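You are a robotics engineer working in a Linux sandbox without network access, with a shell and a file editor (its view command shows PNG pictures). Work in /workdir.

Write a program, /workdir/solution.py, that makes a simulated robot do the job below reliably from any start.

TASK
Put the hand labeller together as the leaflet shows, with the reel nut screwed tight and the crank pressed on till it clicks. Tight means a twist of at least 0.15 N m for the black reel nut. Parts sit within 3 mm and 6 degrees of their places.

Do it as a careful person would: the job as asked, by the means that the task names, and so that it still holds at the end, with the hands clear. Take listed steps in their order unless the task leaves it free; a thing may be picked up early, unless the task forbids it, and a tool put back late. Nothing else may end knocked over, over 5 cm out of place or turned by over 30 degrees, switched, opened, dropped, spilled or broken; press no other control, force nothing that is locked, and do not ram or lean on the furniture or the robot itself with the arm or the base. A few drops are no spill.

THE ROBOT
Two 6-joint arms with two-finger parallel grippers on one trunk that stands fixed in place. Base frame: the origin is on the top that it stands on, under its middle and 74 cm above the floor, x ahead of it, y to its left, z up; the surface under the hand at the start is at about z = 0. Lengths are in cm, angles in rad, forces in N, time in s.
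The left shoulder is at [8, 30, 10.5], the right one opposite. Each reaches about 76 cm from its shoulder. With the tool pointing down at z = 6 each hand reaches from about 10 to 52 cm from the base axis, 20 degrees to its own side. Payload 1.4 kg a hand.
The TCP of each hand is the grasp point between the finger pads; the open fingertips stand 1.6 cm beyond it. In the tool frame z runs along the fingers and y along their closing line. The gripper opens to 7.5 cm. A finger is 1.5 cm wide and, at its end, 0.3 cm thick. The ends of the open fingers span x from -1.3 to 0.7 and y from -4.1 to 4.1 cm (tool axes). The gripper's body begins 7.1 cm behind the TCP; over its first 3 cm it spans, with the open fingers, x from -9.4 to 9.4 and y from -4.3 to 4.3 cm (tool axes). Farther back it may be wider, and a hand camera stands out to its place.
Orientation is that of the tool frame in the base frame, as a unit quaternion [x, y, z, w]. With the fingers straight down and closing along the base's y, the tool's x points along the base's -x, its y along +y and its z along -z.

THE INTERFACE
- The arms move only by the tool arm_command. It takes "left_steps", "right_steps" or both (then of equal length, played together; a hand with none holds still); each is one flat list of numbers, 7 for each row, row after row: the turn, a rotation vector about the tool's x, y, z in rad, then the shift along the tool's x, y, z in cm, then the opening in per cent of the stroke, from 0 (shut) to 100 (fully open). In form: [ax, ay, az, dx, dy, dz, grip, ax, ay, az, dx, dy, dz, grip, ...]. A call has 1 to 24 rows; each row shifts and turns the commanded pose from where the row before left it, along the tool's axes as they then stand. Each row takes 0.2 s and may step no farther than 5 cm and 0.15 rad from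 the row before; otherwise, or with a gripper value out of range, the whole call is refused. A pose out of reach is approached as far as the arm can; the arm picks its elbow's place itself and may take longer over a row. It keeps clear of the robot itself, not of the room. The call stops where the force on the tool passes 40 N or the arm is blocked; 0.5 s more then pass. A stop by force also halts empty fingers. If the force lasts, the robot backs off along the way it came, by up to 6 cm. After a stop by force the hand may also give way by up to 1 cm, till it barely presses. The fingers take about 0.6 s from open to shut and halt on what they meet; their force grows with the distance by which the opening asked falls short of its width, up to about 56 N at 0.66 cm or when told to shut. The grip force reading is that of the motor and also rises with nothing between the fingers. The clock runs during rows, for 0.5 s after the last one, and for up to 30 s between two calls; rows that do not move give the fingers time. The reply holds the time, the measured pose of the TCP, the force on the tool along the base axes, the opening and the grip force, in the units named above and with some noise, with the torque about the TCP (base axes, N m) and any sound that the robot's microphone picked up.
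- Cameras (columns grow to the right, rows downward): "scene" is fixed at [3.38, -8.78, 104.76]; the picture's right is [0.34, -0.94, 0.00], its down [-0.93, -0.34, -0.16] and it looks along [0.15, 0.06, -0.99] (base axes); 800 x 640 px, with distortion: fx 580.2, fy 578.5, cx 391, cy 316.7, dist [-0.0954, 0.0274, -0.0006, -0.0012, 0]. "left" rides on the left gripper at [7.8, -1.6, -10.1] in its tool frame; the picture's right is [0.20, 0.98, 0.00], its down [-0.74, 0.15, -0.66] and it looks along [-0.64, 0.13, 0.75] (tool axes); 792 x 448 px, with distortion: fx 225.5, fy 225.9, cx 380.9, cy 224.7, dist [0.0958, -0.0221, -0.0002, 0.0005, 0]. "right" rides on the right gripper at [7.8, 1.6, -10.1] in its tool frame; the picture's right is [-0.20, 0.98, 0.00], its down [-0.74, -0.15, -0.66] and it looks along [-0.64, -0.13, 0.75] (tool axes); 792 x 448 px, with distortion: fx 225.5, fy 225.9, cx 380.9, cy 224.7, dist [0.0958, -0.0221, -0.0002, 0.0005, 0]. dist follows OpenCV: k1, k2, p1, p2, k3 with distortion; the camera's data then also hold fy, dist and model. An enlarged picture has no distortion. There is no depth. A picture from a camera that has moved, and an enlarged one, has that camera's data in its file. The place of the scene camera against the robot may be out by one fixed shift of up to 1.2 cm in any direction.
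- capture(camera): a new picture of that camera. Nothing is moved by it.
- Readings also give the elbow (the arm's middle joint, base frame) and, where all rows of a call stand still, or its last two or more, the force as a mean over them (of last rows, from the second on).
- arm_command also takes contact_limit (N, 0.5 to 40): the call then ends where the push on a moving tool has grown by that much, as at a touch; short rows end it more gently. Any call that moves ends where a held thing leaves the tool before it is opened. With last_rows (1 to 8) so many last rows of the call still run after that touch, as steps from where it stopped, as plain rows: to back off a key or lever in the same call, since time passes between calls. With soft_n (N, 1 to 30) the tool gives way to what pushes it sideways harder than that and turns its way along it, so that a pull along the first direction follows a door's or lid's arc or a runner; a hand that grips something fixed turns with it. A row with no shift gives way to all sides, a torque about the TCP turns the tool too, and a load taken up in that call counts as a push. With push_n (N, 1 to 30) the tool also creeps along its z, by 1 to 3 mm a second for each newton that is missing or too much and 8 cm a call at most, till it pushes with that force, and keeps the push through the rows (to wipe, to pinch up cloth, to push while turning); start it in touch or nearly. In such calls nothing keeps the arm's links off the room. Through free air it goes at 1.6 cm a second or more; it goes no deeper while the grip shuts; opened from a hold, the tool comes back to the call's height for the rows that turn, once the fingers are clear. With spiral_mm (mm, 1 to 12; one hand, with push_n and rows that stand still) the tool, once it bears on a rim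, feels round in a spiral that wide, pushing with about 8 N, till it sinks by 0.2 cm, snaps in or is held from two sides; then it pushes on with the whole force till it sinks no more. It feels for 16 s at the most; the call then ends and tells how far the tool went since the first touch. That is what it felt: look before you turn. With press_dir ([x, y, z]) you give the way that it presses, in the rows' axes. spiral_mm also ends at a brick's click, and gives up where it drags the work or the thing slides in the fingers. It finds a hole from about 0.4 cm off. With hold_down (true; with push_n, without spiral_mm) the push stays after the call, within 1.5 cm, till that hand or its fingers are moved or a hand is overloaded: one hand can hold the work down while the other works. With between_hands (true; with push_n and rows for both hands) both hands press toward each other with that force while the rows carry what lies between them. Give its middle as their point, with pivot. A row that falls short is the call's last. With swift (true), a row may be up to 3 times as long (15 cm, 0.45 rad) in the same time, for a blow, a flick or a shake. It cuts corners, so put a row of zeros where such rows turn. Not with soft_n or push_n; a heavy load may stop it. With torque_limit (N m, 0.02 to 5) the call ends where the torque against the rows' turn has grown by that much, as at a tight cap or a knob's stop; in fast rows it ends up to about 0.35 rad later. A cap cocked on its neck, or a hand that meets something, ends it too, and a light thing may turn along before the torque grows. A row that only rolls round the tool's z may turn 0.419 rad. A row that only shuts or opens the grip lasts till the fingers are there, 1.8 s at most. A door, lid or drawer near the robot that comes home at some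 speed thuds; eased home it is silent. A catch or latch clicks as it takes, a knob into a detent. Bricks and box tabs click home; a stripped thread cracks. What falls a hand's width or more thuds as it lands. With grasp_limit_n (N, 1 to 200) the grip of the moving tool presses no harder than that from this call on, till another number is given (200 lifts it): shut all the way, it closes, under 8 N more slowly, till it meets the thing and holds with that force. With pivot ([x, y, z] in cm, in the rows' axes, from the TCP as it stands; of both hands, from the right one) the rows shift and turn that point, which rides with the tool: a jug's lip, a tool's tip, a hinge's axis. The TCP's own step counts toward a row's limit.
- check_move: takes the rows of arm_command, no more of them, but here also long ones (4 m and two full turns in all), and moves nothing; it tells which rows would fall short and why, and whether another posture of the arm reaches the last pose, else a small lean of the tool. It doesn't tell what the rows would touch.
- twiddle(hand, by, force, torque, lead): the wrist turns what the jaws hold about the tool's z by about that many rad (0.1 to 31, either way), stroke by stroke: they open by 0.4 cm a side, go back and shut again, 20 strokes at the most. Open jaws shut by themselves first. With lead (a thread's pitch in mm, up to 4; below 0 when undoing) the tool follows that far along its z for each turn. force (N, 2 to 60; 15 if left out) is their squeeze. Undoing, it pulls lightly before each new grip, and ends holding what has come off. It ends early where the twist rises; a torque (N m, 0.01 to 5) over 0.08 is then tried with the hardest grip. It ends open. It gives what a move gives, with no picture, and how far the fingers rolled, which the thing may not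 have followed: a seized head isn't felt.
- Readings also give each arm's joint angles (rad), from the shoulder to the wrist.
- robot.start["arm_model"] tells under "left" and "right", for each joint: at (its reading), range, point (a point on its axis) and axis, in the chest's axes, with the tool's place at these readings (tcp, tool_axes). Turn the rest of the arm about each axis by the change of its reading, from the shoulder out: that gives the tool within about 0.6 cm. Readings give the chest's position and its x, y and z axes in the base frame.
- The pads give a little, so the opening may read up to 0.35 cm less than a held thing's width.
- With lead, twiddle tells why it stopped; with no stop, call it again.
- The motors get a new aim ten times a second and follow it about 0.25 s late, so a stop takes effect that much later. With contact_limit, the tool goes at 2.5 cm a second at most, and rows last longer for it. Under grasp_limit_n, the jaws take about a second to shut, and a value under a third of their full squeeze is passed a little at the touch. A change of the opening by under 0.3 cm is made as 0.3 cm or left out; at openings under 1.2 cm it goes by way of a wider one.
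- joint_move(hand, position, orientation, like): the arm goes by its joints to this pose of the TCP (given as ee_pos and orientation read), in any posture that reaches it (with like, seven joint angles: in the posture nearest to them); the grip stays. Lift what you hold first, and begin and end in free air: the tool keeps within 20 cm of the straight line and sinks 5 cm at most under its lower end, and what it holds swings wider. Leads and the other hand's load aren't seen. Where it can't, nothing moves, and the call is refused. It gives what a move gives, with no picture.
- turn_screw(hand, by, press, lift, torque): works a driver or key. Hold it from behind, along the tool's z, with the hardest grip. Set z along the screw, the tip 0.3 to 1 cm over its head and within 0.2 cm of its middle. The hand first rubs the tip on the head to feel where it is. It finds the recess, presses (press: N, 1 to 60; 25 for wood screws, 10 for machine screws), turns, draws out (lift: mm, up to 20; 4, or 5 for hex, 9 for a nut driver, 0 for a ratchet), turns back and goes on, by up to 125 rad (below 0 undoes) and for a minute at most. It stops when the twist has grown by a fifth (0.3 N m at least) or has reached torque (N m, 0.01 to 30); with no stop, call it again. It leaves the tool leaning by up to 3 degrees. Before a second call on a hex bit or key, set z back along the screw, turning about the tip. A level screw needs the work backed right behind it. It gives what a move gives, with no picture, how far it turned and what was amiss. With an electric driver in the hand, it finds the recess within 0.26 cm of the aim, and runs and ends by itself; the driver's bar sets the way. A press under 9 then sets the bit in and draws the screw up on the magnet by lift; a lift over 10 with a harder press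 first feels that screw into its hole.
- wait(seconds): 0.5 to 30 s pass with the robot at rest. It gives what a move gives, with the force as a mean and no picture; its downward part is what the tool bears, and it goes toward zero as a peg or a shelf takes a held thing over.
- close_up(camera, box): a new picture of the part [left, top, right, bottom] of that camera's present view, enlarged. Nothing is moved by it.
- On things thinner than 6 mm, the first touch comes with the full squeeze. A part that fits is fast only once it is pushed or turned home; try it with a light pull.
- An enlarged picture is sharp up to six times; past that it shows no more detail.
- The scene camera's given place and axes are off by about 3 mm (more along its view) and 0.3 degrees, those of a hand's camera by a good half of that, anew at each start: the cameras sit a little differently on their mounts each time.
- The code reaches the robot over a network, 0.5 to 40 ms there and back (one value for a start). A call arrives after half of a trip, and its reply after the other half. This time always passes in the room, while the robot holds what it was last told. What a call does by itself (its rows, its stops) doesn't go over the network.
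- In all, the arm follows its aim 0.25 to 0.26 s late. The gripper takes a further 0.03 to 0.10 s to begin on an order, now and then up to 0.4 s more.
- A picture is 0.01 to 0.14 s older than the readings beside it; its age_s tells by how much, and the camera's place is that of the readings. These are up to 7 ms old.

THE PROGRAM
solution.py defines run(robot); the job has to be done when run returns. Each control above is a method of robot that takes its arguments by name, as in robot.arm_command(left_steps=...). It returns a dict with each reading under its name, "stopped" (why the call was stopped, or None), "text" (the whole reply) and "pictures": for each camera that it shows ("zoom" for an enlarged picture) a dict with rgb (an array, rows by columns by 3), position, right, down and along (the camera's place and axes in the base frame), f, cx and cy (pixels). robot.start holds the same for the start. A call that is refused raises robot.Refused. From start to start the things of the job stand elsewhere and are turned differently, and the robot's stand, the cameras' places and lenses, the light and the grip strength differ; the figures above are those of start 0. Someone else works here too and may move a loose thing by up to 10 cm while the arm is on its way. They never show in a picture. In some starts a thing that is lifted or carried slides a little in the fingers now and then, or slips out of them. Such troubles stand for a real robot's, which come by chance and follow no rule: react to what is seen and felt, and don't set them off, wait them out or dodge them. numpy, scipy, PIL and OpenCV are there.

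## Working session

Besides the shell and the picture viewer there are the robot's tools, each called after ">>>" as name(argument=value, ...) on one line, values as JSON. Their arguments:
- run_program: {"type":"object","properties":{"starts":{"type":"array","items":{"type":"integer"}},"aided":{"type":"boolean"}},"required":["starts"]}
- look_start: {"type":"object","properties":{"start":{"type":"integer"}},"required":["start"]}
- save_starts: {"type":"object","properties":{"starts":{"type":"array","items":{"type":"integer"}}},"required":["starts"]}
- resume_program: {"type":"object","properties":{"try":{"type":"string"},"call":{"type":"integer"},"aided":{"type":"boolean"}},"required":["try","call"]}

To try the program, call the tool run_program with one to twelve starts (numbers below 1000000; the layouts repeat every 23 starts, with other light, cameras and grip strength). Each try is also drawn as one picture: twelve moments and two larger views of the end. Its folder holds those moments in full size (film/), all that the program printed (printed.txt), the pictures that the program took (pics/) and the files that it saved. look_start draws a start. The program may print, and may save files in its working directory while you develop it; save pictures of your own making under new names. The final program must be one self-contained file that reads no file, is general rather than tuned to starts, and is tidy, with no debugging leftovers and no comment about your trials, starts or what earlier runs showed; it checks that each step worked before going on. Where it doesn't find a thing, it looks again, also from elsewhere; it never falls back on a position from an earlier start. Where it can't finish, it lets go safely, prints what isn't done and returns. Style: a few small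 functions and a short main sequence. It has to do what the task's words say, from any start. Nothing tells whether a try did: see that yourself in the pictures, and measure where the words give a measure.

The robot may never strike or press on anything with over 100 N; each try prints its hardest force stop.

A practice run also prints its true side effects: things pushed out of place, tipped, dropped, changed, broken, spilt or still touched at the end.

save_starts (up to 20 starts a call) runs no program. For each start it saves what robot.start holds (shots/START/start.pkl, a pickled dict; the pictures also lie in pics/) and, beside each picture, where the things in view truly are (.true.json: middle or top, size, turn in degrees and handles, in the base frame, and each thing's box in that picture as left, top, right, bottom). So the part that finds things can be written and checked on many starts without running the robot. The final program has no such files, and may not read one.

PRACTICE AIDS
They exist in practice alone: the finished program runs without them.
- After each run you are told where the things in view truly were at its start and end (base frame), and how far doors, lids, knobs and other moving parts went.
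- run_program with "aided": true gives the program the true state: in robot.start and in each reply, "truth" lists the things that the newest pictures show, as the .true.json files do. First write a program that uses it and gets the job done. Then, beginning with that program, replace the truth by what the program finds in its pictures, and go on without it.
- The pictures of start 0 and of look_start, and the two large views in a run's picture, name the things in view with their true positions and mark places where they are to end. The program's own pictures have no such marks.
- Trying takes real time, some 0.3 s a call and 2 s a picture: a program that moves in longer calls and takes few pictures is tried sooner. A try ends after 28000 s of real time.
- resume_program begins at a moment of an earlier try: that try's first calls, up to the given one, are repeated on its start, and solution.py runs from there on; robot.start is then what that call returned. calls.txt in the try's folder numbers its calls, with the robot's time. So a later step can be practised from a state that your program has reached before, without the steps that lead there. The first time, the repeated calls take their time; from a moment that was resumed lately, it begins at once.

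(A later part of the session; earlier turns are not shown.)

```bash
cd /workdir; ls; ls dev; python3 dev/summ.py 035
```

```text
dev
fallback_026.py
pics
runs
shots
solution.py
start0
tab.py
a_geometry.py
b2_parts.py
b_shapes.py
ba.py
basegroups.pkl
build.py
c_arm.py
core.py
d_vision.py
dbg.py
e_finding.py
ed.py
f_arm.py
fit_arm_error.py
fit_finger.py
fit_parts.py
g_bench.py
h_travel.py
i_survey.py
j_plan.py
k_steps.py
l.sh
l_finish.py
lib0.py
lib1.py
m_main.py
main_dev.txt
plan_test.py
sheet.py
show.py
summ.py
surv.py
035_start12 [277 t351 r361  | 35 plate 1.8r l10...ddddddddDD.54 | 84 plate 1.8l l10...Dd.70 | 109 plate 1.5r l0...dddddddddDD.70 | 155 plate 2.0l l20...ddd.ddD.74 | 194 plate 0.9r l10.F.ddddddddddddDD.59 | 249 plate 1.4l l10...DD.73
035_start13 [304 t371 r400  | 36 plate 2.2r l20...ddddddddddddDd.ddddDd.dddDD.68 | 118 plate 1.3l l20F..DeDD.69 | 146 plate 2.1r l10...ddddddddddddDD.65 | 197 plate 2.3l l20FF.Dd.68 | 222 plate 1.7r l10...dddddddddddDD.61 | 273 plate 1.4l l20F..DeDd.69
035_start2 [234 t309 r330  | 34 plate 2.2r l20...ddddddddddddDD.67 | 82 plate 1.2l l20FF.DD.76 | 108 plate 1.9r l0...ddDD.72 | 139 plate 1.3l l20F..DD.70 | 167 plate 1.4r l0...dddddddDD.72 | 202 plate 2.2l l30...dDD.66
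```

```bash
cd /workdir; ls runs | tail; for s in 2 12 13; do echo == $s; grep -a " corner \| askew " runs/035_start$s/log.txt | cut -c1-200; done; cat dev/k_steps.py
```

```text
033_start13
033_start16
033_start17
033_start2
034_start13
034_start17
034_start2
035_start12
035_start13
035_start2
== 2
[77 t113 r110] corner -0.15 [ 0.   -0.   -0.    0.04  0.1  -0.15] [2.7, 2.6, 1.1]
[81 t117 r117] askew 0.68 merit 10.3 10.7 length 25 [-0.03 -0.   -0.   -0.01  0.05 -0.09]
[103 t145 r147] corner -0.02 [-0.01  0.   -0.01  0.   -0.14  0.11] [-1.4, 2.9, -1.1]
[107 t150 r154] askew 0.76 merit 13.5 13.5 length 25 [-0.01  0.   -0.    0.02 -0.11 -0.01]
[134 t183 r189] corner 0.07 [ 0.    0.    0.   -0.01  0.07 -0.03] [-1.2, -3.5, -1.3]
[138 t187 r195] askew 0.76 merit 11.2 11.6 length 22 [ 0.02 -0.01 -0.    0.07  0.14 -0.13]
[162 t218 r227] corner 0.02 [-0.01  0.   -0.01 -0.03 -0.08 -0.  ] [-2.6, 3.7, -1.0]
[166 t222 r234] askew 0.73 merit 11.6 12.0 length 24 [-0.01  0.   -0.   -0.03 -0.1  -0.06]
[197 t261 r277] corner 0.22 [ 0.01 -0.    0.01 -0.11  0.04 -0.04] [-1.1, -1.3, -0.2]
[201 t265 r282] askew 0.74 merit 10.4 10.3 length 21 [ 0.01  0.    0.   -0.02  0.09 -0.1 ]
[225 t296 r318] corner 0.04 [ 0.01  0.    0.01 -0.02 -0.07 -0.29] [1.0, -2.9, -0.2]
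[229 t300 r325] askew 0.68 merit 9.6 10.6 length 24 [-0.02  0.   -0.01  0.03 -0.15 -0.09]
== 12
[79 t113 r104] corner -0.08 [-0.    0.   -0.    0.09  0.12 -0.15] [1.4, 2.2, 0.4]
[83 t117 r110] askew 0.63 merit 6.7 8.5 length 23 [ 0.02 -0.   -0.   -0.08  0.21 -0.12]
[104 t145 r139] corner -0.05 [-0.01  0.   -0.01 -0.01 -0.1   0.14] [-1.3, 4.3, -1.9]
[108 t149 r144] askew 0.69 merit 9.8 9.7 length 22 [-0.   -0.01  0.   -0.07  0.01 -0.1 ]
[150 t197 r197] corner 0.18 [ 0.01  0.    0.    0.04  0.02 -0.04] [-2.2, -2.6, -1.4]
[154 t201 r203] askew 0.69 merit 10.2 10.2 length 21 [ 0.02 -0.    0.   -0.05  0.09 -0.1 ]
[177 t231 r233] corner 0.09 [ 0.   -0.    0.02 -0.03  0.23  0.45] [1.2, -1.3, 10.7]
[189 t243 r247] corner -0.0 [ 0.    0.   -0.    0.06 -0.07 -0.05] [2.4, -3.6, 0.7]
[193 t247 r252] askew 0.74 merit 12.3 13.0 length 25 [-0.01  0.   -0.   -0.08 -0.06 -0.1 ]
[244 t306 r314] corner -0.17 [-0.01 -0.    0.   -0.01  0.13 -0.14] [1.9, 1.9, 1.4]
[248 t310 r320] askew 0.61 merit 8.3 8.6 length 24 [ 0.01 -0.01 -0.    0.02  0.07 -0.11]
[268 t338 r350] corner -0.01 [-0.01 -0.   -0.01  0.01 -0.16 -0.05] [-2.1, 4.7, -1.2]
[272 t342 r355] askew 0.74 merit 11.7 12.0 length 23 [ 0.   -0.01 -0.   -0.03 -0.   -0.05]
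== 13
[84 t113 r110] corner -0.11 [-0.01 -0.   -0.01 -0.03 -0.22  0.42] [0.0, 0.6, 18.9]
[99 t129 r132] corner -0.1 [-0.   -0.01 -0.01  0.01 -0.14  0.41] [-0.7, -0.1, 19.6]
[113 t144 r153] corner -0.19 [-0.   -0.   -0.    0.03  0.11 -0.11] [2.2, 2.5, -0.3]
[117 t148 r159] askew 0.68 merit 11.9 11.9 length 28 [ 0.01 -0.   -0.   -0.01  0.1  -0.06]
[141 t178 r190] corner 0.06 [-0.   -0.    0.    0.02 -0.13 -0.01] [-2.9, 3.6, -0.8]
[145 t182 r195] askew 0.69 merit 10.8 11.0 length 24 [-0.   -0.    0.   -0.09 -0.01 -0.13]
[192 t236 r250] corner -0.17 [-0.01  0.   -0.    0.01  0.03 -0.08] [1.7, 2.1, 0.0]
[196 t240 r255] askew 0.69 merit 9.7 10.2 length 23 [-0.02  0.01  0.   -0.06  0.06 -0.17]
[217 t268 r284] corner 0.03 [-0.01  0.01 -0.    0.03 -0.12  0.09] [-2.2, 4.4, -0.6]
[221 t272 r289] askew 0.67 merit 10.8 10.8 length 24 [-0.   -0.   -0.   -0.03  0.   -0.1 ]
[268 t325 r350] corner -0.15 [-0.01  0.   -0.    0.14 -0.03 -0.03] [1.2, 1.8, -0.1]
[272 t329 r356] askew 0.69 merit 8.7 10.5 length 23 [-0.02  0.    0.01 -0.06  0.12 -0.22]
[295 t358 r389] corner 0.03 [-0.   -0.   -0.    0.05 -0.13 -0.  ] [-2.3, 3.5, -1.8]
[299 t362 r394] askew 0.69 merit 10.6 10.3 length 22 [-0.   -0.   -0.   -0.01 -0.03 -0.1 ]


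# ---------------------------------------------------------------- taking a part and putting it on

def sight_load(arm, view):
    """See how the held part sits between the fingers."""
    kind, tool = arm.held.kind, view.tool
    axes, lever = np.kron(np.eye(2), tool[:3, :3]), Z - arm.first_hold[:3, 3]
    plain, free = (track([view], kind, tool @ arm.first_hold, axes @ spread(turn, shift, lever) @ axes.T)
                   for turn, shift in (((0.01, 0.015, 0.015), (0.05, 0.03, 0.08)), ((0.04, 0.2, 0.1), (0.4, 0.04, 0.4))))
    found = likelier(plain, free)
    note("load", f"plain {plain.score:.2f} free {free.score:.2f} seen {found.seen:.0f} w {arm.width}", "plain", gap(arm.first_hold, inv(tool) @ plain.at).round(2), "free", gap(arm.first_hold, inv(tool) @ free.at).round(2), true_near(kind, place(found.at, kind.middle)))  # DEV
    picture("load", [view], [(kind.shape, found.at)])  # DEV
    arm.hold = inv(tool) @ found.at
    if found is free:
        arm.first_hold = arm.hold


def sight_on_pin(bench, arm, thing, at, askew=False):
    """Fit a part that sits on a pin, at a height that isn't known well; with askew it may also sit askew."""
    kind = thing.kind
    view = look_at(arm, kind, at, 2).behind([(bench.machine(but=thing), bench.base, 0.05)])
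    found = track([view], kind, at, spread((0.03, 0.03, 0.1), (0.08, 0.08, 0.5)))
    note("on pin", kind.name, f"{found.score:.2f}", gap(at, found.at).round(2), true_near(kind, place(found.at, kind.middle)))  # DEV
    if askew:
        free = track([view], kind, at, spread(0.25, 0.4, at[:3, :3] @ kind.middle))
        note("askew", f"{free.score:.2f} merit {found.merit:.1f} {free.merit:.1f} length {free.length:.0f}", gap(at, free.at).round(2))  # DEV
        found = likelier(found, free)
    picture("pin", [view], [(kind.shape, found.at)])  # DEV
    return found


def hover(bench, arm, tool, width):
    """Bring the hand, open for this width, to above a pose."""
    park(bench, bench.other(arm))
    arm.opening = min(width + SPARE_OPENING, STROKE)
    travel(bench, arm, arm.model.solve(lifted(tool, APPROACH))[0])


def take(bench, arm, thing, grasp):
    """Grip a loose part, guided by the hand's camera, and lift it; False if it turns out to lie otherwise than planned."""
    hover(bench, arm, thing.at @ grasp.tool, grasp.width)
    guess, views = thing.at, []
    for height, closeness in ((APPROACH, 2.0), (2.2, 0.2), (0, 0.1)):
        arm.settle(lifted(thing.at @ grasp.tool, height), closeness)
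        views.append(look_at(arm, thing.kind, thing.at))
        if not measure(bench, views, thing, guess, thing.kind.rests * (height == APPROACH)):
            bench.strike_off(thing)
            raise Trouble(f"the {thing.kind.name} isn't where it was")
        room = clearances(arm, arm.model.solve(thing.at @ grasp.tool)[0], bench.bodies(but=thing))[:-1].min()
        if norm(gap(guess @ grasp.tool, thing.at @ grasp.tool) * (4, 4, 4, 1, 1, 0.5)) > 1.2 or room < -0.3:
            return False
    arm.settle(thing.at @ grasp.tool, 0.15)
    if np.ptp(place(thing.at, thing.kind.points)[:, 2]) < 0.6:
        lower(arm, lifted(arm.tool, -1), 6)  # for so flat a thing the fingertips have to rest on the ground
        arm.press(2)
    arm.grip(0, grasp_limit_n=15 if grasp.width > 4 and thing.kind.round else 55 if grasp.width < 0.5 else 35)
    shift = gap(inv(grasp.tool), inv(arm.tool) @ thing.at)
    note("gripped", arm.width, arm.reply[arm.hand + "_grasp_force"], shift.round(2))  # DEV
    if not 0.75 * grasp.width - 0.08 < arm.width < grasp.width + 0.2:
        bench.strike_off(thing)
        raise Trouble(f"the {thing.kind.name} isn't between the fingers as it should be")
    bench.loose.remove(thing)
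    arm.held, arm.held_width, arm.misses = thing, arm.width, 0
    arm.hold = arm.first_hold = nudge(inv(grasp.tool), shift * (0, 1, 0, 1, 0, 1))
    rise(arm, APPROACH)
    sight_load(arm, look_at(arm, thing.kind, arm.tool @ arm.hold))
    return True


def let_go(arm):
    """Open the fingers and take them straight up."""
    arm.held = None
    arm.grip(arm.width + SPARE_OPENING + 0.1)
    rise(arm, APPROACH)


def lower(arm, goal, limit=8):
    """Go down to a pose for as long as that gains something; gives the height that is left."""
    before, left = np.inf, gap(goal, arm.tool)[5]
    while left > 0.1 and before - left > 0.15:
        stopped = arm.glide(lifted(goal, -0.2), 0.5, contact_limit=limit)
        before, left = left, gap(goal, arm.tool)[5]
        note("down", limit, bool(stopped), gap(goal, arm.tool).round(2), arm.reply[arm.hand + "_force"])  # DEV
        if left > 0.1 and not stopped:
            rise(arm, left)  # the command has run ahead of the soft arm by this much
            note("eased", gap(goal, arm.tool).round(2), arm.reply[arm.hand + "_force"])  # DEV
    return left


def carrying_stances(bench, arm, goal):
    """The stances for putting the held part at a goal; None if there is none."""
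    stances = goal.stances(arm, [Grasp(inv(arm.hold), arm.width, 0)], bench.bodies(arm))
    return stances if cheapest([stances])[0] < np.inf else None


def bring(bench, arm, goal):
    """Carry the held part to above its goal; gives the pose that it is to have there."""
    stances = carrying_stances(bench, arm, goal)
    if not stances:
        raise Trouble(f"the {goal.kind.name} can't be put there as it is held")
    travel(bench, arm, arm.model.solve(lifted(stances.best(0) @ inv(arm.hold), goal.height))[0])
    return stances.best(0)


def set_aside(bench, arm, goal=None):
    """Put the held part down at a goal, or else on any free spot."""
    thing = arm.held
    goals = (Goal(bench, thing.kind, at) for at in itertools.islice(free_poses(bench, thing.kind, bench.bodies()), 300))
    goal = next((g for g in itertools.chain([goal], goals) if g and carrying_stances(bench, arm, g)), None)
    if not goal:
        return False
    thing.at = bring(bench, arm, goal)
    sight_load(arm, look_at(arm, thing.kind, arm.tool @ arm.hold))
    arm.settle(lifted(thing.at @ inv(arm.hold), 0.6), 0.2)
    lower(arm, thing.at @ inv(arm.hold), 6)
    let_go(arm)
    bench.loose.append(thing)
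    return True


def aim(bench, arm, seat):
    """Look at the base and the held part; gives the tool's pose for the part to be at seat (in the base's frame)."""
    kind = arm.held.kind
    near = np.vstack([around(place(at, kind.middle), kind.radius + 0.5) for at in (arm.tool @ arm.hold, bench.base @ seat)])
    views = [arm.look(place(bench.base, BASE[0].points * 1.1)), arm.look(near)]
    sight_load(arm, views[1])
    base = bench.sight_base(arm, views)
    return arm.tool @ base @ seat @ inv(arm.hold)


def corner_first(arm, home, slot, depth):
    """Dip a corner of the held plate into its slot, probing from side to side, and right it at the slot's end."""
    def tool(corner, along, across, height, tilt=18):
        return corner @ pose((along, across, depth + height), tilt * DEG * Y) @ inv(corner) @ home

    def ease(corner):
        tilted = tool(corner, 0, 0, 0)
        return min(arm.model.solve(tilted)[1], 0.08) - 0.01 * tilted[2, 2]

    corner = max(slot @ SPINS[::12] @ pose(1.5 * X), key=ease)
    for across in 0.06 * np.array([0, 1, -1, 2, -2, 3, -3, 0, 4, -4]):
        arm.settle(tool(corner, -0.6, across, 0.25), 0.12)
        if lower(arm, tool(corner, -0.6, across, -0.6), 6) < 0.25:
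            across = (inv(corner) @ arm.tool @ inv(home) @ corner)[1, 3]
            way = [tool(corner, along, across, -0.55, tilt) for along, tilt in ((0.1, 14), (0.35, 8), (0.35, 0), (0, 0))]
            arm.follow(arm.model.solve(np.array(way))[0], 0.25)
            note("corner", round(across, 2), gap(way[-1], arm.tool).round(2), arm.reply[arm.hand + "_force"])  # DEV
            return True
    return False


def insert(bench, arm, goal):
    """Put the held part on its seat, aiming anew and a little wider each time that it catches, and see that it sits."""
    thing, depth = arm.held, goal.step.travel
    seat = inv(bench.base) @ bring(bench, arm, goal)
    home = aim(bench, arm, seat)
    for attempt in range(9):
        arm.settle(lifted(home, depth + 0.5), 0.15)
        short = -0.13 * home[:3, 2] * (1, 1, 0)  # a leaning hand slides forward as it presses
        home = pose(short + 0.022 * attempt * spin(Z, 2.4 * attempt)[:3, 0]) @ aim(bench, arm, seat)
        if thing.kind is not PLATE:
            arm.settle(lifted(home, depth + 0.3), 0.06)
        elif not corner_first(arm, home, home @ arm.hold @ inv(seat) @ goal.step.seat, depth):
            continue
        if lower(arm, home) < max(depth - 1.5, 0.3):
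            break
    else:
        raise Trouble(f"the {thing.kind.name} doesn't go on")
    let_go(arm)
    for arm in itertools.chain([arm], stations(bench, place(bench.base @ seat, thing.kind.middle), 2)):
        found = sight_on_pin(bench, arm, thing, bench.base @ seat, askew=True)
        sits = abs(gap(bench.base @ seat, found.at)[5]) < 0.25 and angle_between(found.at[:3, 2], seat[:3, 2]) < 6 * DEG
        if sits and found.score > 0.55:
            break
    if found.score < 0.35 or not sits:
        bench.loose += [Thing(thing.kind, found.at)] if found.score > 0.35 else []
        raise Trouble(f"the {thing.kind.name} doesn't sit on its place")
    bench.fitted.append(Thing(thing.kind, seat))


def shove(bench, thing):
    """Push a part that can't be taken where it lies a little way toward more room."""
    points, others = place(thing.at, thing.kind.filling), bench.bodies(but=thing)
    balls, ways, grasps = np.pad(points + 0.3 * Z, ((0, 0), (0, 1))), SPINS[:, :3, 0], pokes((0, 15, 30, 45))
    room = np.array([[gaps(balls + np.r_[far * way, 0], others) for far in (1, 2, 3)] for way in ways])
    costs = np.sum((3 - room[:, -1]) ** 2, 1) + 100 * (room.min((1, 2)) < 0) + 2 * ways @ unit(thing.middle - 28 * X)
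    for way in ways[np.argsort(costs + RANDOM.uniform(0, 3, len(ways)))]:
        start = thing.middle + (((points - thing.middle) @ way).min() - 1.3) * way
        start[2] = max(points[:, 2].min(), bench.ground(start)) + 0.25
        ends = [[Stances(arm, pose(at)[None], grasps, APPROACH, bench.bodies(arm, but, parked=True)) for arm in bench.arms]
                for at, but in ((start, None), (start + 3.5 * way, thing))]
        cost, index, poke = cheapest(*ends, limit=40)
        if cost < np.inf:
            arm, poke = bench.arms[index], grasps[poke]
            note("shove", arm.hand, round(cost, 1), start.round(1), way.round(1))  # DEV
            hover(bench, arm, pose(start) @ poke.tool, poke.width)
            if lower(arm, pose(start) @ poke.tool, 6) < 0.6:
                arm.glide(pose(3.5 * way) @ arm.tool, 0.5, contact_limit=12)
                thing.at = pose(2.5 * way) @ thing.at
            thing.doubtful = True
            return rise(arm, APPROACH)
    raise Trouble(f"the {thing.kind.name} can't be taken where it lies")


def fetch(bench, step, shunned):
    """Take a step's part, or bring it to lie so that it can be taken better; grasps that were tried are shunned."""
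    move = plan(bench, locate(bench, step.kind), step, shunned)
    if not move:
        for thing in bench.known(step.kind):
            thing.doubtful = True
        move = plan(bench, locate(bench, step.kind), step, shunned)
    if not move:
        return shove(bench, bench.known(step.kind)[0])
    thing, arm, grasp, goal = move
    shunned.append((arm, thing.at @ grasp.tool))
    if not take(bench, arm, thing, grasp):
        shunned.pop()
    elif not goal.step:
        set_aside(bench, arm, goal)


def put_on(bench, step, shunned):
    """Fetch a step's part, regripping it where that is needed, and put it on its seat."""
    for _ in range(8):
        arm, seat = next((arm for arm in bench.arms if arm.held), None), Goal(bench, step.kind, step=step)
        if not arm:
            fetch(bench, step, shunned)
        elif arm.misses < 2 and carrying_stances(bench, arm, seat) or not set_aside(bench, arm):
            arm.misses += 1
            return insert(bench, arm, seat)
    raise Trouble(f"the {step.kind.name} can't be brought to its place")
```

```bash
cd /workdir; cat dev/l_finish.py dev/m_main.py; cat dev/build.py; wc -l dev/[a-m]*_*.py
```

```text
# ---------------------------------------------------------------- screwing the nut tight, pressing the crank on

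PITCH, TWIST = 0.125, 0.4


def widest_turn(bench, kind, at, angles, starts):
    """Arm, grasp, and first and last angle of the longest run of angles through which a part can be turned about its z."""
    grasps = [grasp for grasp in grasps_of(kind) if grasp.tool[2, 2] < -0.8]
    bodies, runs = bench.bodies(but=bench.fitted[-1]), []
    for arm in bench.arms:
        stances = Stances(arm, at @ spin(Z, angles), grasps, APPROACH, bodies)
        for (index, grasp), start in itertools.product(enumerate(grasps), starts):
            costs = stances.costs[index, start:start + 14]
            count = int(np.cumprod(costs < 4).sum())
            if count:
                cost = 8 * angle_between(grasp.tool[:3, 2], -Z) + grasp.cost / 4 + costs[:count].mean() - count
                runs.append((cost, arm, grasp, angles[start], angles[start + count - 1], stances.q[0, index, start:start + count]))
    for _, arm, grasp, first, last, q in sorted(runs, key=lambda run: run[0]):
        if first != last and clearances(arm, q, bodies, grasp.width + SPARE_OPENING).min() > 0.08:
            note("turn", kind.name, arm.hand, round(first, 2), round(last, 2), fmt(grasp.tool), grasp.width)  # DEV
            return arm, grasp, first, last
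    raise Trouble(f"the {kind.name} can't be turned")


def sweep(arm, angle, axis, sink=0.0, **options):
    """Turn the tool about the upright line through a point, going down by sink."""
    shares = np.linspace(0, 1, 25)[1:]
    tools = pose(axis - np.outer(shares, sink * Z), np.outer(shares, angle * Z)) @ pose(-axis) @ arm.tool
    return arm.follow(arm.model.solve(tools)[0], **options)


def close_in(bench, arm, at, grasp, heights):
    """Come down to a grasp on the part fitted last, looking at it from these heights above that; gives its pose."""
    thing = bench.fitted[-1]
    for height in heights:
        arm.settle(lifted(at @ grasp.tool, height), 0.3)
        found = sight_on_pin(bench, arm, thing, at)
        if found.score < 0.33:
            raise Trouble(f"the {thing.kind.name} isn't where it was")
        at = found.at @ spin(unit(np.cross(found.at[2, :3], Z)), -angle_between(found.at[2, :3], Z))
    arm.settle(at @ grasp.tool, 0.12)
    return at


def hold_fast(arm, grasp, force):
    arm.grip(0, grasp_limit_n=force)
    if abs(arm.width - grasp.width) > 0.4:
        raise Trouble("the part isn't between the fingers as it should be")


def tighten(bench):
    """Screw the nut down, stroke by stroke, until two strokes running are stopped by its twist."""
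    nut = bench.fitted[-1]
    arm, grasp, first, last = widest_turn(bench, NUT, bench.base @ nut.at, -np.arange(38) * 15 * DEG, range(24))
    at, sink, stops = bench.base @ nut.at @ spin(Z, first), PITCH * (first - last) / (2 * np.pi), 0
    hover(bench, arm, at @ grasp.tool, grasp.width)
    for stroke in range(int(60 / (first - last + 0.1))):
        at = close_in(bench, arm, at, grasp, [0] if stroke else [APPROACH, 0])
        hold_fast(arm, grasp, 42)
        nut.at[2, 3], start = at[2, 3] - BASE_FOOT, arm.tool
        stopped = sweep(arm, last - first, at[:3, 3], sink + 0.05, torque_limit=TWIST)
        turned = (0.5 - turn_of(arm.tool @ inv(start))[2]) % (2 * np.pi) - 0.5
        note("stroke", stroke, stopped and stopped[:60], arm.width, round(turned, 2), arm.reply[arm.hand + "_force"], arm.reply[arm.hand + "_wrist_torque"])  # DEV
        stops = stops + 1 if "torque" in (stopped or "") and (turned < 0.4 or not stops) else 0
        arm.grip(grasp.width + SPARE_OPENING)
        if stops == 2:
            break
        sweep(arm, turned, at[:3, 3])
    rise(arm, APPROACH)
    if stops < 2 or nut.at[2, 3] > NUT_SEAT[2, 3] + 0.25:
        raise Trouble("the black nut doesn't get tight on the cover")
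    nut.at = NUT_SEAT


def press_crank(bench):
    """Press on the crank, right over the shaft, with the shut fingertips until it clicks."""
    at = bench.base @ bench.fitted[-1].at
    grasps = [Grasp(lifted(poke.tool, 2.3), 0, poke.cost) for poke in pokes((0, 5, 10, 15, 20, 30))]
    cost, index, poke = cheapest([Stances(arm, at[None], grasps, APPROACH, bench.bodies()) for arm in bench.arms])
    if cost == np.inf:
        raise Trouble("the crank can't be pressed")
    arm, poke = bench.arms[index], grasps[poke]
    note("poke", arm.hand, round(cost, 1), fmt(poke.tool))  # DEV
    hover(bench, arm, at @ poke.tool, 0)
    close_in(bench, arm, at, poke, [APPROACH, 1])
    arm.grip(0)
    arm.heard = ""
    home = arm.tool  # DEV
    for force in (10, 22, 30):
        arm.press(force)
        note("press", force, gap(home, arm.tool).round(2), arm.reply[arm.hand + '_force'], words(arm.reply)[1:])  # DEV
        if "snap" in arm.heard:
            break
    rise(arm, APPROACH)
    if "snap" not in arm.heard:
        raise Trouble("the crank doesn't click")
    bench.fitted[-1].at[2, 3] = CRANK_SEAT[2, 3]


def turn_crank(bench):
    """Turn the crank until it points as the leaflet shows."""
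    crank = bench.fitted[-1]
    for _ in range(5):
        at, left = bench.base @ crank.at, turn_of(CRANK_SEAT @ inv(crank.at))[2]
        if abs(left) < 3 * DEG:
            return
        arm, grasp, _, reached = widest_turn(bench, CRANK, at, np.linspace(0, left, 2 + int(abs(left) / (15 * DEG))), [0])
        wanted = at @ spin(Z, reached)
        hover(bench, arm, at @ grasp.tool, grasp.width)
        at = close_in(bench, arm, at, grasp, [APPROACH, 0])
        hold_fast(arm, grasp, 15)
        sweep(arm, turn_of(wanted @ inv(at))[2], at[:3, 3])
        crank.at = crank.at @ spin(Z, reached)
        let_go(arm)
        found = sight_on_pin(bench, arm, crank, wanted)
        crank.at = crank.at @ spin(Z, turn_of(found.at @ inv(wanted))[2])
    raise Trouble("the crank doesn't stay as it is turned")


# ---------------------------------------------------------------- the job

def get_ready(bench):
    """Find the board and the base, and learn the arms' errors."""
    for _ in clear_views(bench, 3):
        with contextlib.suppress(Trouble):
            board = bench.find_board()
            bench.find_base()
            bench.board = board
            break
    else:
        raise Trouble("the labeller isn't to be seen")
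    calibrate(bench)


def clear_hands(bench):
    """Take each hand up from the work, letting go of what it doesn't carry, and out of the way."""
    for arm in bench.arms:
        arm.grip(0 if arm.held else max(arm.opening, arm.width + SPARE_OPENING * (arm.opening == 0)))
        rise(arm, 12 - arm.tool[2, 3])
    next(clear_views(bench, 1))


def persist(bench, action, tries):
    """Do a step; after a trouble, clear the hands, see how things stand now and try again."""
    for attempt in range(tries):
        try:
            if attempt and bench.board is not None:
                clear_hands(bench)
                bench.find_base()
                update(bench)
            return action(bench)
        except (Trouble, bench.robot.Refused) as trouble:
            print("Trouble:", trouble)
            note("TROUBLE", trouble)  # DEV
    raise Trouble("it went wrong too often")


def put_away(bench):
    """Put down whatever is still held, and clear the hands."""
    for arm in bench.arms:
        if arm.held and not set_aside(bench, arm):
            lower(arm, lifted(arm.tool, -arm.tool[2, 3]), 8)
            let_go(arm)
    clear_hands(bench)


def leaflet():
    """The steps of the job, each as words and an action."""
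    yield "find the labeller", get_ready
    if DO == ["survey"]: yield "survey", update  # DEV
    if DO == ["plates"]: yield "plates", plates  # DEV
    for step in JOB:
        if DO and step.kind.name.split()[-1] not in DO: continue  # DEV
        yield f"fit the {step.kind.name}", functools.partial(put_on, step=step, shunned=[])
        if step.kind is NUT:
            yield "screw the nut tight", tighten
    if DO and "crank" not in DO: return  # DEV
    yield "press the crank on", press_crank
    yield "turn the crank as the leaflet shows", turn_crank


def run(robot):
    robot = Spy(robot)  # DEV
    bench, steps = Bench(robot), list(leaflet())
    try:
        while steps:
            persist(bench, steps[0][1], 10)
            checkpoint(bench, steps[0][0])  # DEV
            steps.pop(0)
    except Trouble:
        print("Not done:", "; ".join(words for words, _ in steps))
    with contextlib.suppress(Trouble):
        persist(bench, put_away, 3)
import glob,sys,re
fs=sorted(glob.glob('/workdir/dev/[a-z]_*.py')+glob.glob('/workdir/dev/[a-z][0-9]_*.py'),key=lambda f:f.split('/')[-1].split('_')[0])
src=''.join(open(f).read() for f in fs)
if sys.argv[1]=='dev': src+='\n\n'+open('/workdir/dev/dbg.py').read()+''.join(a+'\n' for a in sys.argv[2:])
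else: src=''.join(l for l in src.splitlines(True) if not l.rstrip().endswith('# DEV'))
open('/workdir/solution.py','w').write(src); compile(src,'solution.py','exec'); print(len(src.splitlines()),'lines')
    77 dev/a_geometry.py
   115 dev/b2_parts.py
    86 dev/b_shapes.py
    99 dev/c_arm.py
   192 dev/d_vision.py
   146 dev/e_finding.py
   189 dev/f_arm.py
    21 dev/fit_arm_error.py
    42 dev/fit_finger.py
    43 dev/fit_parts.py
   163 dev/g_bench.py
   125 dev/h_travel.py
   116 dev/i_survey.py
   144 dev/j_plan.py
   232 dev/k_steps.py
   119 dev/l_finish.py
    76 dev/m_main.py
  1985 total
```

```bash
cd /workdir; cp -r dev /tmp/dev_036; python3 dev/build.py dev
```

```text
1995 lines
```

>>> run_program(starts=[18,19,20,21,22])

```text
start 18: the program ran to its end; ended at 716 s after 500 calls; force stops 0; side effects: none; picture: runs/036_start18/film.png
truly, at the start (base frame, cm): labeller base middle [33.2, -1.8, 4.3], turned -90.0 degrees; grey reel hub middle [46.8, 23.3, 2.1], turned -87.0 degrees; ampoule label roll middle [37.0, 15.9, 1.9], turned 101.0 degrees; red reel cover middle [28.5, 31.6, 1.4], turned -176.0 degrees; white guide roller middle [29.6, 24.3, 2.2], turned 60.0 degrees; white guide roller middle [21.1, -11.0, 2.2], turned 131.0 degrees; steel peel plate middle [46.2, -7.8, 2.5], turned -90.0 degrees; blue take-up spool middle [49.2, -28.4, 2.3], turned -96.0 degrees; black drive drum middle [47.9, -16.2, 2.8], turned 106.0 degrees; orange ampoule nest middle [21.6, -34.2, 1.6], turned -125.0 degrees; black reel nut middle [46.0, 1.8, 1.5], turned 30.0 degrees; crank middle [32.2, -21.8, 1.8], turned -116.0 degrees; labeller work board middle [35.2, -1.8, 1.0], turned -90.0 degrees; labeller leaflet middle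 [62.5, -2.0, 13.3], turned -90.0 degrees
truly, at the end (base frame, cm): labeller base middle [33.2, -1.8, 4.3], turned -90.0 degrees; grey reel hub middle [34.4, 6.0, 3.6], turned -123.0 degrees; ampoule label roll middle [34.4, 6.0, 3.7], turned 34.0 degrees; red reel cover middle [34.4, 6.0, 5.6], turned 108.0 degrees; white guide roller middle [28.0, 1.7, 3.7], turned 29.0 degrees; white guide roller middle [31.3, -2.2, 3.7], turned 118.0 degrees; steel peel plate middle [29.2, -5.5, 4.0], turned -89.0 degrees; blue take-up spool middle [37.3, -1.8, 3.8], turned -54.0 degrees; black drive drum middle [36.2, -8.6, 4.3], turned -164.0 degrees; orange ampoule nest middle [29.2, -11.0, 3.1], turned -90.0 degrees; black reel nut middle [34.4, 6.0, 6.9], turned -143.0 degrees; crank middle [36.2, -10.4, 7.1], turned -91.0 degrees

start 19: the program ran to its end; ended at 860 s after 745 calls; force stops 0; side effects: none; picture: runs/036_start19/film.png
truly, at the start (base frame, cm): labeller base middle [33.0, -2.0, 4.3], turned -90.0 degrees; grey reel hub middle [49.7, 29.3, 2.1], turned -125.0 degrees; ampoule label roll middle [34.8, 19.4, 1.9], turned 71.0 degrees; red reel cover middle [24.3, 24.7, 1.5], turned 72.0 degrees; white guide roller middle [13.4, 6.0, 1.4], turned 82.0 degrees; white guide roller middle [20.9, -33.8, 2.2], turned -8.0 degrees; steel peel plate middle [46.0, -8.0, 2.5], turned -90.0 degrees; blue take-up spool middle [45.5, -33.1, 2.3], turned -146.0 degrees; black drive drum middle [39.3, -23.9, 2.8], turned -126.0 degrees; orange ampoule nest middle [25.9, -24.5, 1.6], turned -81.0 degrees; black reel nut middle [45.8, 7.4, 1.5], turned 26.0 degrees; crank middle [32.9, -31.5, 1.8], turned 136.0 degrees; labeller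 work board middle [35.0, -2.0, 1.0], turned -90.0 degrees; labeller leaflet middle [61.8, -4.6, 13.3], turned -90.0 degrees
truly, at the end (base frame, cm): labeller base middle [33.0, -2.0, 4.3], turned -90.0 degrees; grey reel hub middle [34.2, 5.8, 3.6], turned -171.0 degrees; ampoule label roll middle [34.2, 5.7, 3.7], turned 22.0 degrees; red reel cover middle [34.2, 5.8, 5.6], turned 12.0 degrees; white guide roller middle [31.2, -2.4, 3.7], turned 38.0 degrees; white guide roller middle [27.8, 1.6, 3.7], turned 113.0 degrees; steel peel plate middle [29.0, -5.6, 4.0], turned -90.0 degrees; blue take-up spool middle [37.2, -2.0, 3.8], turned -93.0 degrees; black drive drum middle [36.0, -8.8, 4.3], turned -98.0 degrees; orange ampoule nest middle [28.9, -11.2, 3.1], turned -90.0 degrees; black reel nut middle [34.2, 5.8, 6.9], turned -27.0 degrees; crank middle [36.0, -10.6, 7.1], turned -90.0 degrees
Trouble: the crank isn't where it was

start 20: the program ran to its end; ended at 806 s after 638 calls; force stops 0; side effects: none; picture: runs/036_start20/film.png
truly, at the start (base frame, cm): labeller base middle [33.0, -6.8, 4.3], turned -90.0 degrees; grey reel hub middle [38.3, 22.5, 2.1], turned 10.0 degrees; ampoule label roll middle [34.6, 11.7, 1.9], turned -90.0 degrees; red reel cover middle [12.8, -7.0, 0.7], turned 88.0 degrees; white guide roller middle [25.4, 15.6, 2.2], turned 105.0 degrees; white guide roller middle [23.4, -39.1, 2.2], turned -113.0 degrees; steel peel plate middle [46.0, -12.9, 2.5], turned -90.0 degrees; blue take-up spool middle [47.5, -32.7, 2.3], turned -90.0 degrees; black drive drum middle [47.1, 1.9, 2.8], turned -173.0 degrees; orange ampoule nest middle [29.0, -36.1, 1.6], turned 100.0 degrees; black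 reel nut middle [47.6, 13.2, 1.5], turned 4.0 degrees; crank middle [35.6, -38.7, 1.8], turned 5.0 degrees; labeller work board middle [35.0, -6.8, 1.0], turned -90.0 degrees; labeller leaflet middle [62.1, -7.4, 13.3], turned -90.0 degrees; red tape gun middle [24.9, 68.5, 2.9], turned 0.0 degrees
truly, at the end (base frame, cm): labeller base middle [33.0, -6.8, 4.3], turned -90.0 degrees; grey reel hub middle [34.2, 1.0, 3.6], turned -24.0 degrees; ampoule label roll middle [34.3, 1.0, 3.7], turned -120.0 degrees; red reel cover middle [34.2, 1.0, 5.6], turned 117.0 degrees; white guide roller middle [27.8, -3.2, 3.7], turned 76.0 degrees; white guide roller middle [31.2, -7.2, 3.7], turned -23.0 degrees; steel peel plate middle [29.0, -10.4, 4.0], turned 89.0 degrees; blue take-up spool middle [37.2, -6.9, 3.8], turned -58.0 degrees; black drive drum middle [36.0, -13.7, 4.3], turned -22.0 degrees; orange ampoule nest middle [29.0, -16.0, 3.1], turned -90.0 degrees; black reel nut middle [34.2, 1.0, 6.9], turned -72.0 degrees; crank middle [36.0, -15.4, 7.1], turned -91.0 degrees

start 21: the program ran to its end; ended at 715 s after 512 calls; force stops 0; side effects: none; picture: runs/036_start21/film.png
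truly, at the start (base frame, cm): labeller base middle [33.0, -2.0, 4.3], turned -90.0 degrees; grey reel hub middle [35.8, 27.9, 2.1], turned 177.0 degrees; ampoule label roll middle [34.5, 16.5, 1.9], turned -90.0 degrees; red reel cover middle [23.3, 21.6, 1.5], turned 49.0 degrees; white guide roller middle [10.5, 5.4, 1.4], turned -84.0 degrees; white guide roller middle [20.5, -18.6, 2.2], turned -29.0 degrees; steel peel plate middle [46.0, -8.0, 2.5], turned -90.0 degrees; blue take-up spool middle [41.8, -33.1, 2.3], turned 163.0 degrees; black drive drum middle [48.7, -2.4, 2.8], turned -92.0 degrees; orange ampoule nest middle [26.8, -32.1, 1.6], turned -132.0 degrees; black reel nut middle [48.4, 4.0, 1.5], turned 144.0 degrees; crank middle [30.8, -23.8, 1.8], turned -95.0 degrees; labeller work board middle [35.0, -2.0, 1.0], turned -90.0 degrees; labeller leaflet middle [62.5, -2.0, 13.3], turned -90.0 degrees
truly, at the end (base frame, cm): labeller base middle [33.0, -2.0, 4.3], turned -90.0 degrees; grey reel hub middle [34.2, 5.8, 3.6], turned 131.0 degrees; ampoule label roll middle [34.2, 5.8, 3.7], turned -138.0 degrees; red reel cover middle [34.2, 5.8, 5.6], turned 17.0 degrees; white guide roller middle [31.2, -2.4, 3.7], turned -131.0 degrees; white guide roller middle [27.8, 1.6, 3.7], turned 15.0 degrees; steel peel plate middle [29.0, -5.6, 4.0], turned -90.0 degrees; blue take-up spool middle [37.2, -2.0, 3.8], turned -151.0 degrees; black drive drum middle [36.0, -8.8, 4.3], turned -18.0 degrees; orange ampoule nest middle [28.9, -11.2, 3.1], turned -90.0 degrees; black reel nut middle [34.2, 5.8, 6.9], turned -13.0 degrees; crank middle [36.0, -10.5, 7.1], turned -91.0 degrees
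Trouble: the label roll isn't where it was

start 22: the program ran to its end; ended at 722 s after 499 calls; force stops 0; side effects: none; picture: runs/036_start22/film.png
truly, at the start (base frame, cm): labeller base middle [33.0, -7.0, 4.3], turned -90.0 degrees; grey reel hub middle [48.1, 26.6, 2.0], turned 133.0 degrees; ampoule label roll middle [48.0, 9.7, 1.9], turned 86.0 degrees; red reel cover middle [12.7, 7.5, 0.7], turned -100.0 degrees; white guide roller middle [25.3, 17.8, 2.2], turned 18.0 degrees; white guide roller middle [16.2, -12.0, 1.4], turned 23.0 degrees; steel peel plate middle [46.0, -13.0, 2.5], turned -90.0 degrees; blue take-up spool middle [45.1, -39.1, 2.3], turned 119.0 degrees; black drive drum middle [47.9, -6.8, 2.8], turned -59.0 degrees; orange ampoule nest middle [23.7, -30.2, 1.6], turned -46.0 degrees; black reel nut middle [44.3, 2.3, 1.5], turned 39.0 degrees; crank middle [31.4, -28.8, 1.8], turned -127.0 degrees; labeller work board middle [35.0, -7.0, 1.0], turned -90.0 degrees; labeller leaflet middle [62.5, -7.0, 13.3], turned -90.0 degrees; red tape gun middle [24.9, 68.5, 2.9], turned 0.0 degrees
truly, at the end (base frame, cm): labeller base middle [33.0, -7.0, 4.3], turned -90.0 degrees; grey reel hub middle [34.2, 0.8, 3.6], turned 72.0 degrees; ampoule label roll middle [34.1, 0.9, 3.7], turned 42.0 degrees; red reel cover middle [34.2, 0.8, 5.6], turned -70.0 degrees; white guide roller middle [27.8, -3.4, 3.7], turned -14.0 degrees; white guide roller middle [31.2, -7.4, 3.7], turned -19.0 degrees; steel peel plate middle [29.0, -10.6, 4.0], turned 90.0 degrees; blue take-up spool middle [37.2, -7.0, 3.8], turned 168.0 degrees; black drive drum middle [36.0, -13.8, 4.3], turned 30.0 degrees; orange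 ampoule nest middle [28.9, -16.1, 3.1], turned -90.0 degrees; black reel nut middle [34.2, 0.8, 6.9], turned 123.0 degrees; crank middle [36.0, -15.6, 7.1], turned -91.0 degrees
Trouble: the orange nest isn't where it was
```

```bash
cd /workdir; python3 dev/summ.py 036; ls runs/036_start18; cat runs/036_start18/printed.txt | tail -5
```

```text
036_start18 [499 t711 r962  | 50 roller 1.1r l10...D.84 | 73 roller 1.0l l10...D.75 | 101 nest 2.5r l10...D.81 | 122 plate 2.0r l20F..Dd.ddddDd.ddddDd.ddddDd.63 | 195 hub 1.3l l10...d.71 | 218 roll 1.3l l10...ddD.73 | 241 cover 1.2l l10...D.70 | 262 nut 6.7l l0...D.60.62 13s.56S.55S | 404 spool 1.4r l20...D.79 | 427 drum 2.4r l20...d.81 | 447 crank 8.5r l59...D.71.46.61PP.65.61.68
036_start19 [744 t856 r1145  | 48 roller 1.1r l10...D.84 | 73 roller 1.2r l10...dd.dd.83 | 110 nest 1.6r l0...D.79 | 136 plate 2.0r l20F..Dd.Dd.ddDd.Dd.ddDd.dDd.DD.56 | 223 hub 1.3l l10...D.71 | 250 roll 1.3l l10...D.78 | 273 cover 2.3l l10...D.74 | 298 nut 3.3l l0...d.61.63 11s.54S.59S | 428 spool 1.3r l10...d.d.dd.Ded.79 | 483 drum 1.6r l0...d.80 | 538 crank 18.3r l94 HALT<rest> [540 the crank isn't where it was] | 584 crank 18.3r l94 HALT..d | 669 crank 17.2l l82 HALT.Fd | 688 crank 7.3r l45F..ddD.67.63.62PP.59.64.58
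036_start20 [637 t802 r1076  | 56 roller 1.1r l10...D.85 | 78 roller 1.1l l10...D.81 | 186 nest 7.8r l0 HALT..d | 204 nest 1.5r l0...D.79 | 230 plate 2.1r l0.F.DD.66 | 256 hub 1.3l l10...Ded.79 | 283 roll 1.4l l10...D.79 | 303 cover 1.2l l10...D.78 | 325 nut 2.6l l0...D.64.67 14s.61S.64S | 480 spool 1.3r l10...d.80 | 506 drum 2.9r l30...D.80 | 554 crank 17.8r l94 HALT..d | 572 crank 7.7l l45 | 577 crank 9.2l l52...Ded.D.66.70.71PP.61.60.67
036_start21 [511 t711 r935  | 53 roller 1.1r l10...DeD.84 | 79 roller 1.2r l10...d.84 | 106 nest 1.6r l0...D.80 | 129 plate 2.1r l20...DD.62 | 154 hub 1.3l l10...D.69 | 176 roll 1.4l l10<rest> [178 the label roll isn't where it was] | 187 roll 1.4l l10...D.77 | 211 cover 2.4l l10...d.72 | 241 nut 14.1l l10 HALT<rest> | 247 nut 9.0l l20 HALT..D | 263 nut 1.8l l0...D.55.58.60 16s.55S.55S.54S.59S | 415 spool 1.3r l10...D.82 | 440 drum 2.9r l30...D.79 | 460 crank 8.5r l59...DeD.71.64.54PP.62.62.57
036_start22 [498 t717 r951  | 55 roller 1.0r l0...D.86 | 81 roller 1.0l l10...D.82 | 103 nest 1.6r l0 [108 the orange nest isn't where it was] | 118 nest 1.5r l0...d.79 | 141 plate 1.7r l0...DD.74 | 167 hub 1.3l l10...D.72 | 194 roll 1.5l l10...dD.82 | 221 cover 1.1l l10...D.76 | 242 nut 3.7l l0...D.58.69 14s.62S.60S | 401 spool 1.2r l10...D.80 | 425 drum 2.4r l20...D.80 | 446 crank 8.8r l59F..D.64.64.60PP.61.57.63
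calls.txt
ck
dbg
film
film.png
log.txt
pics
printed.txt
raw.txt
solution.py
```

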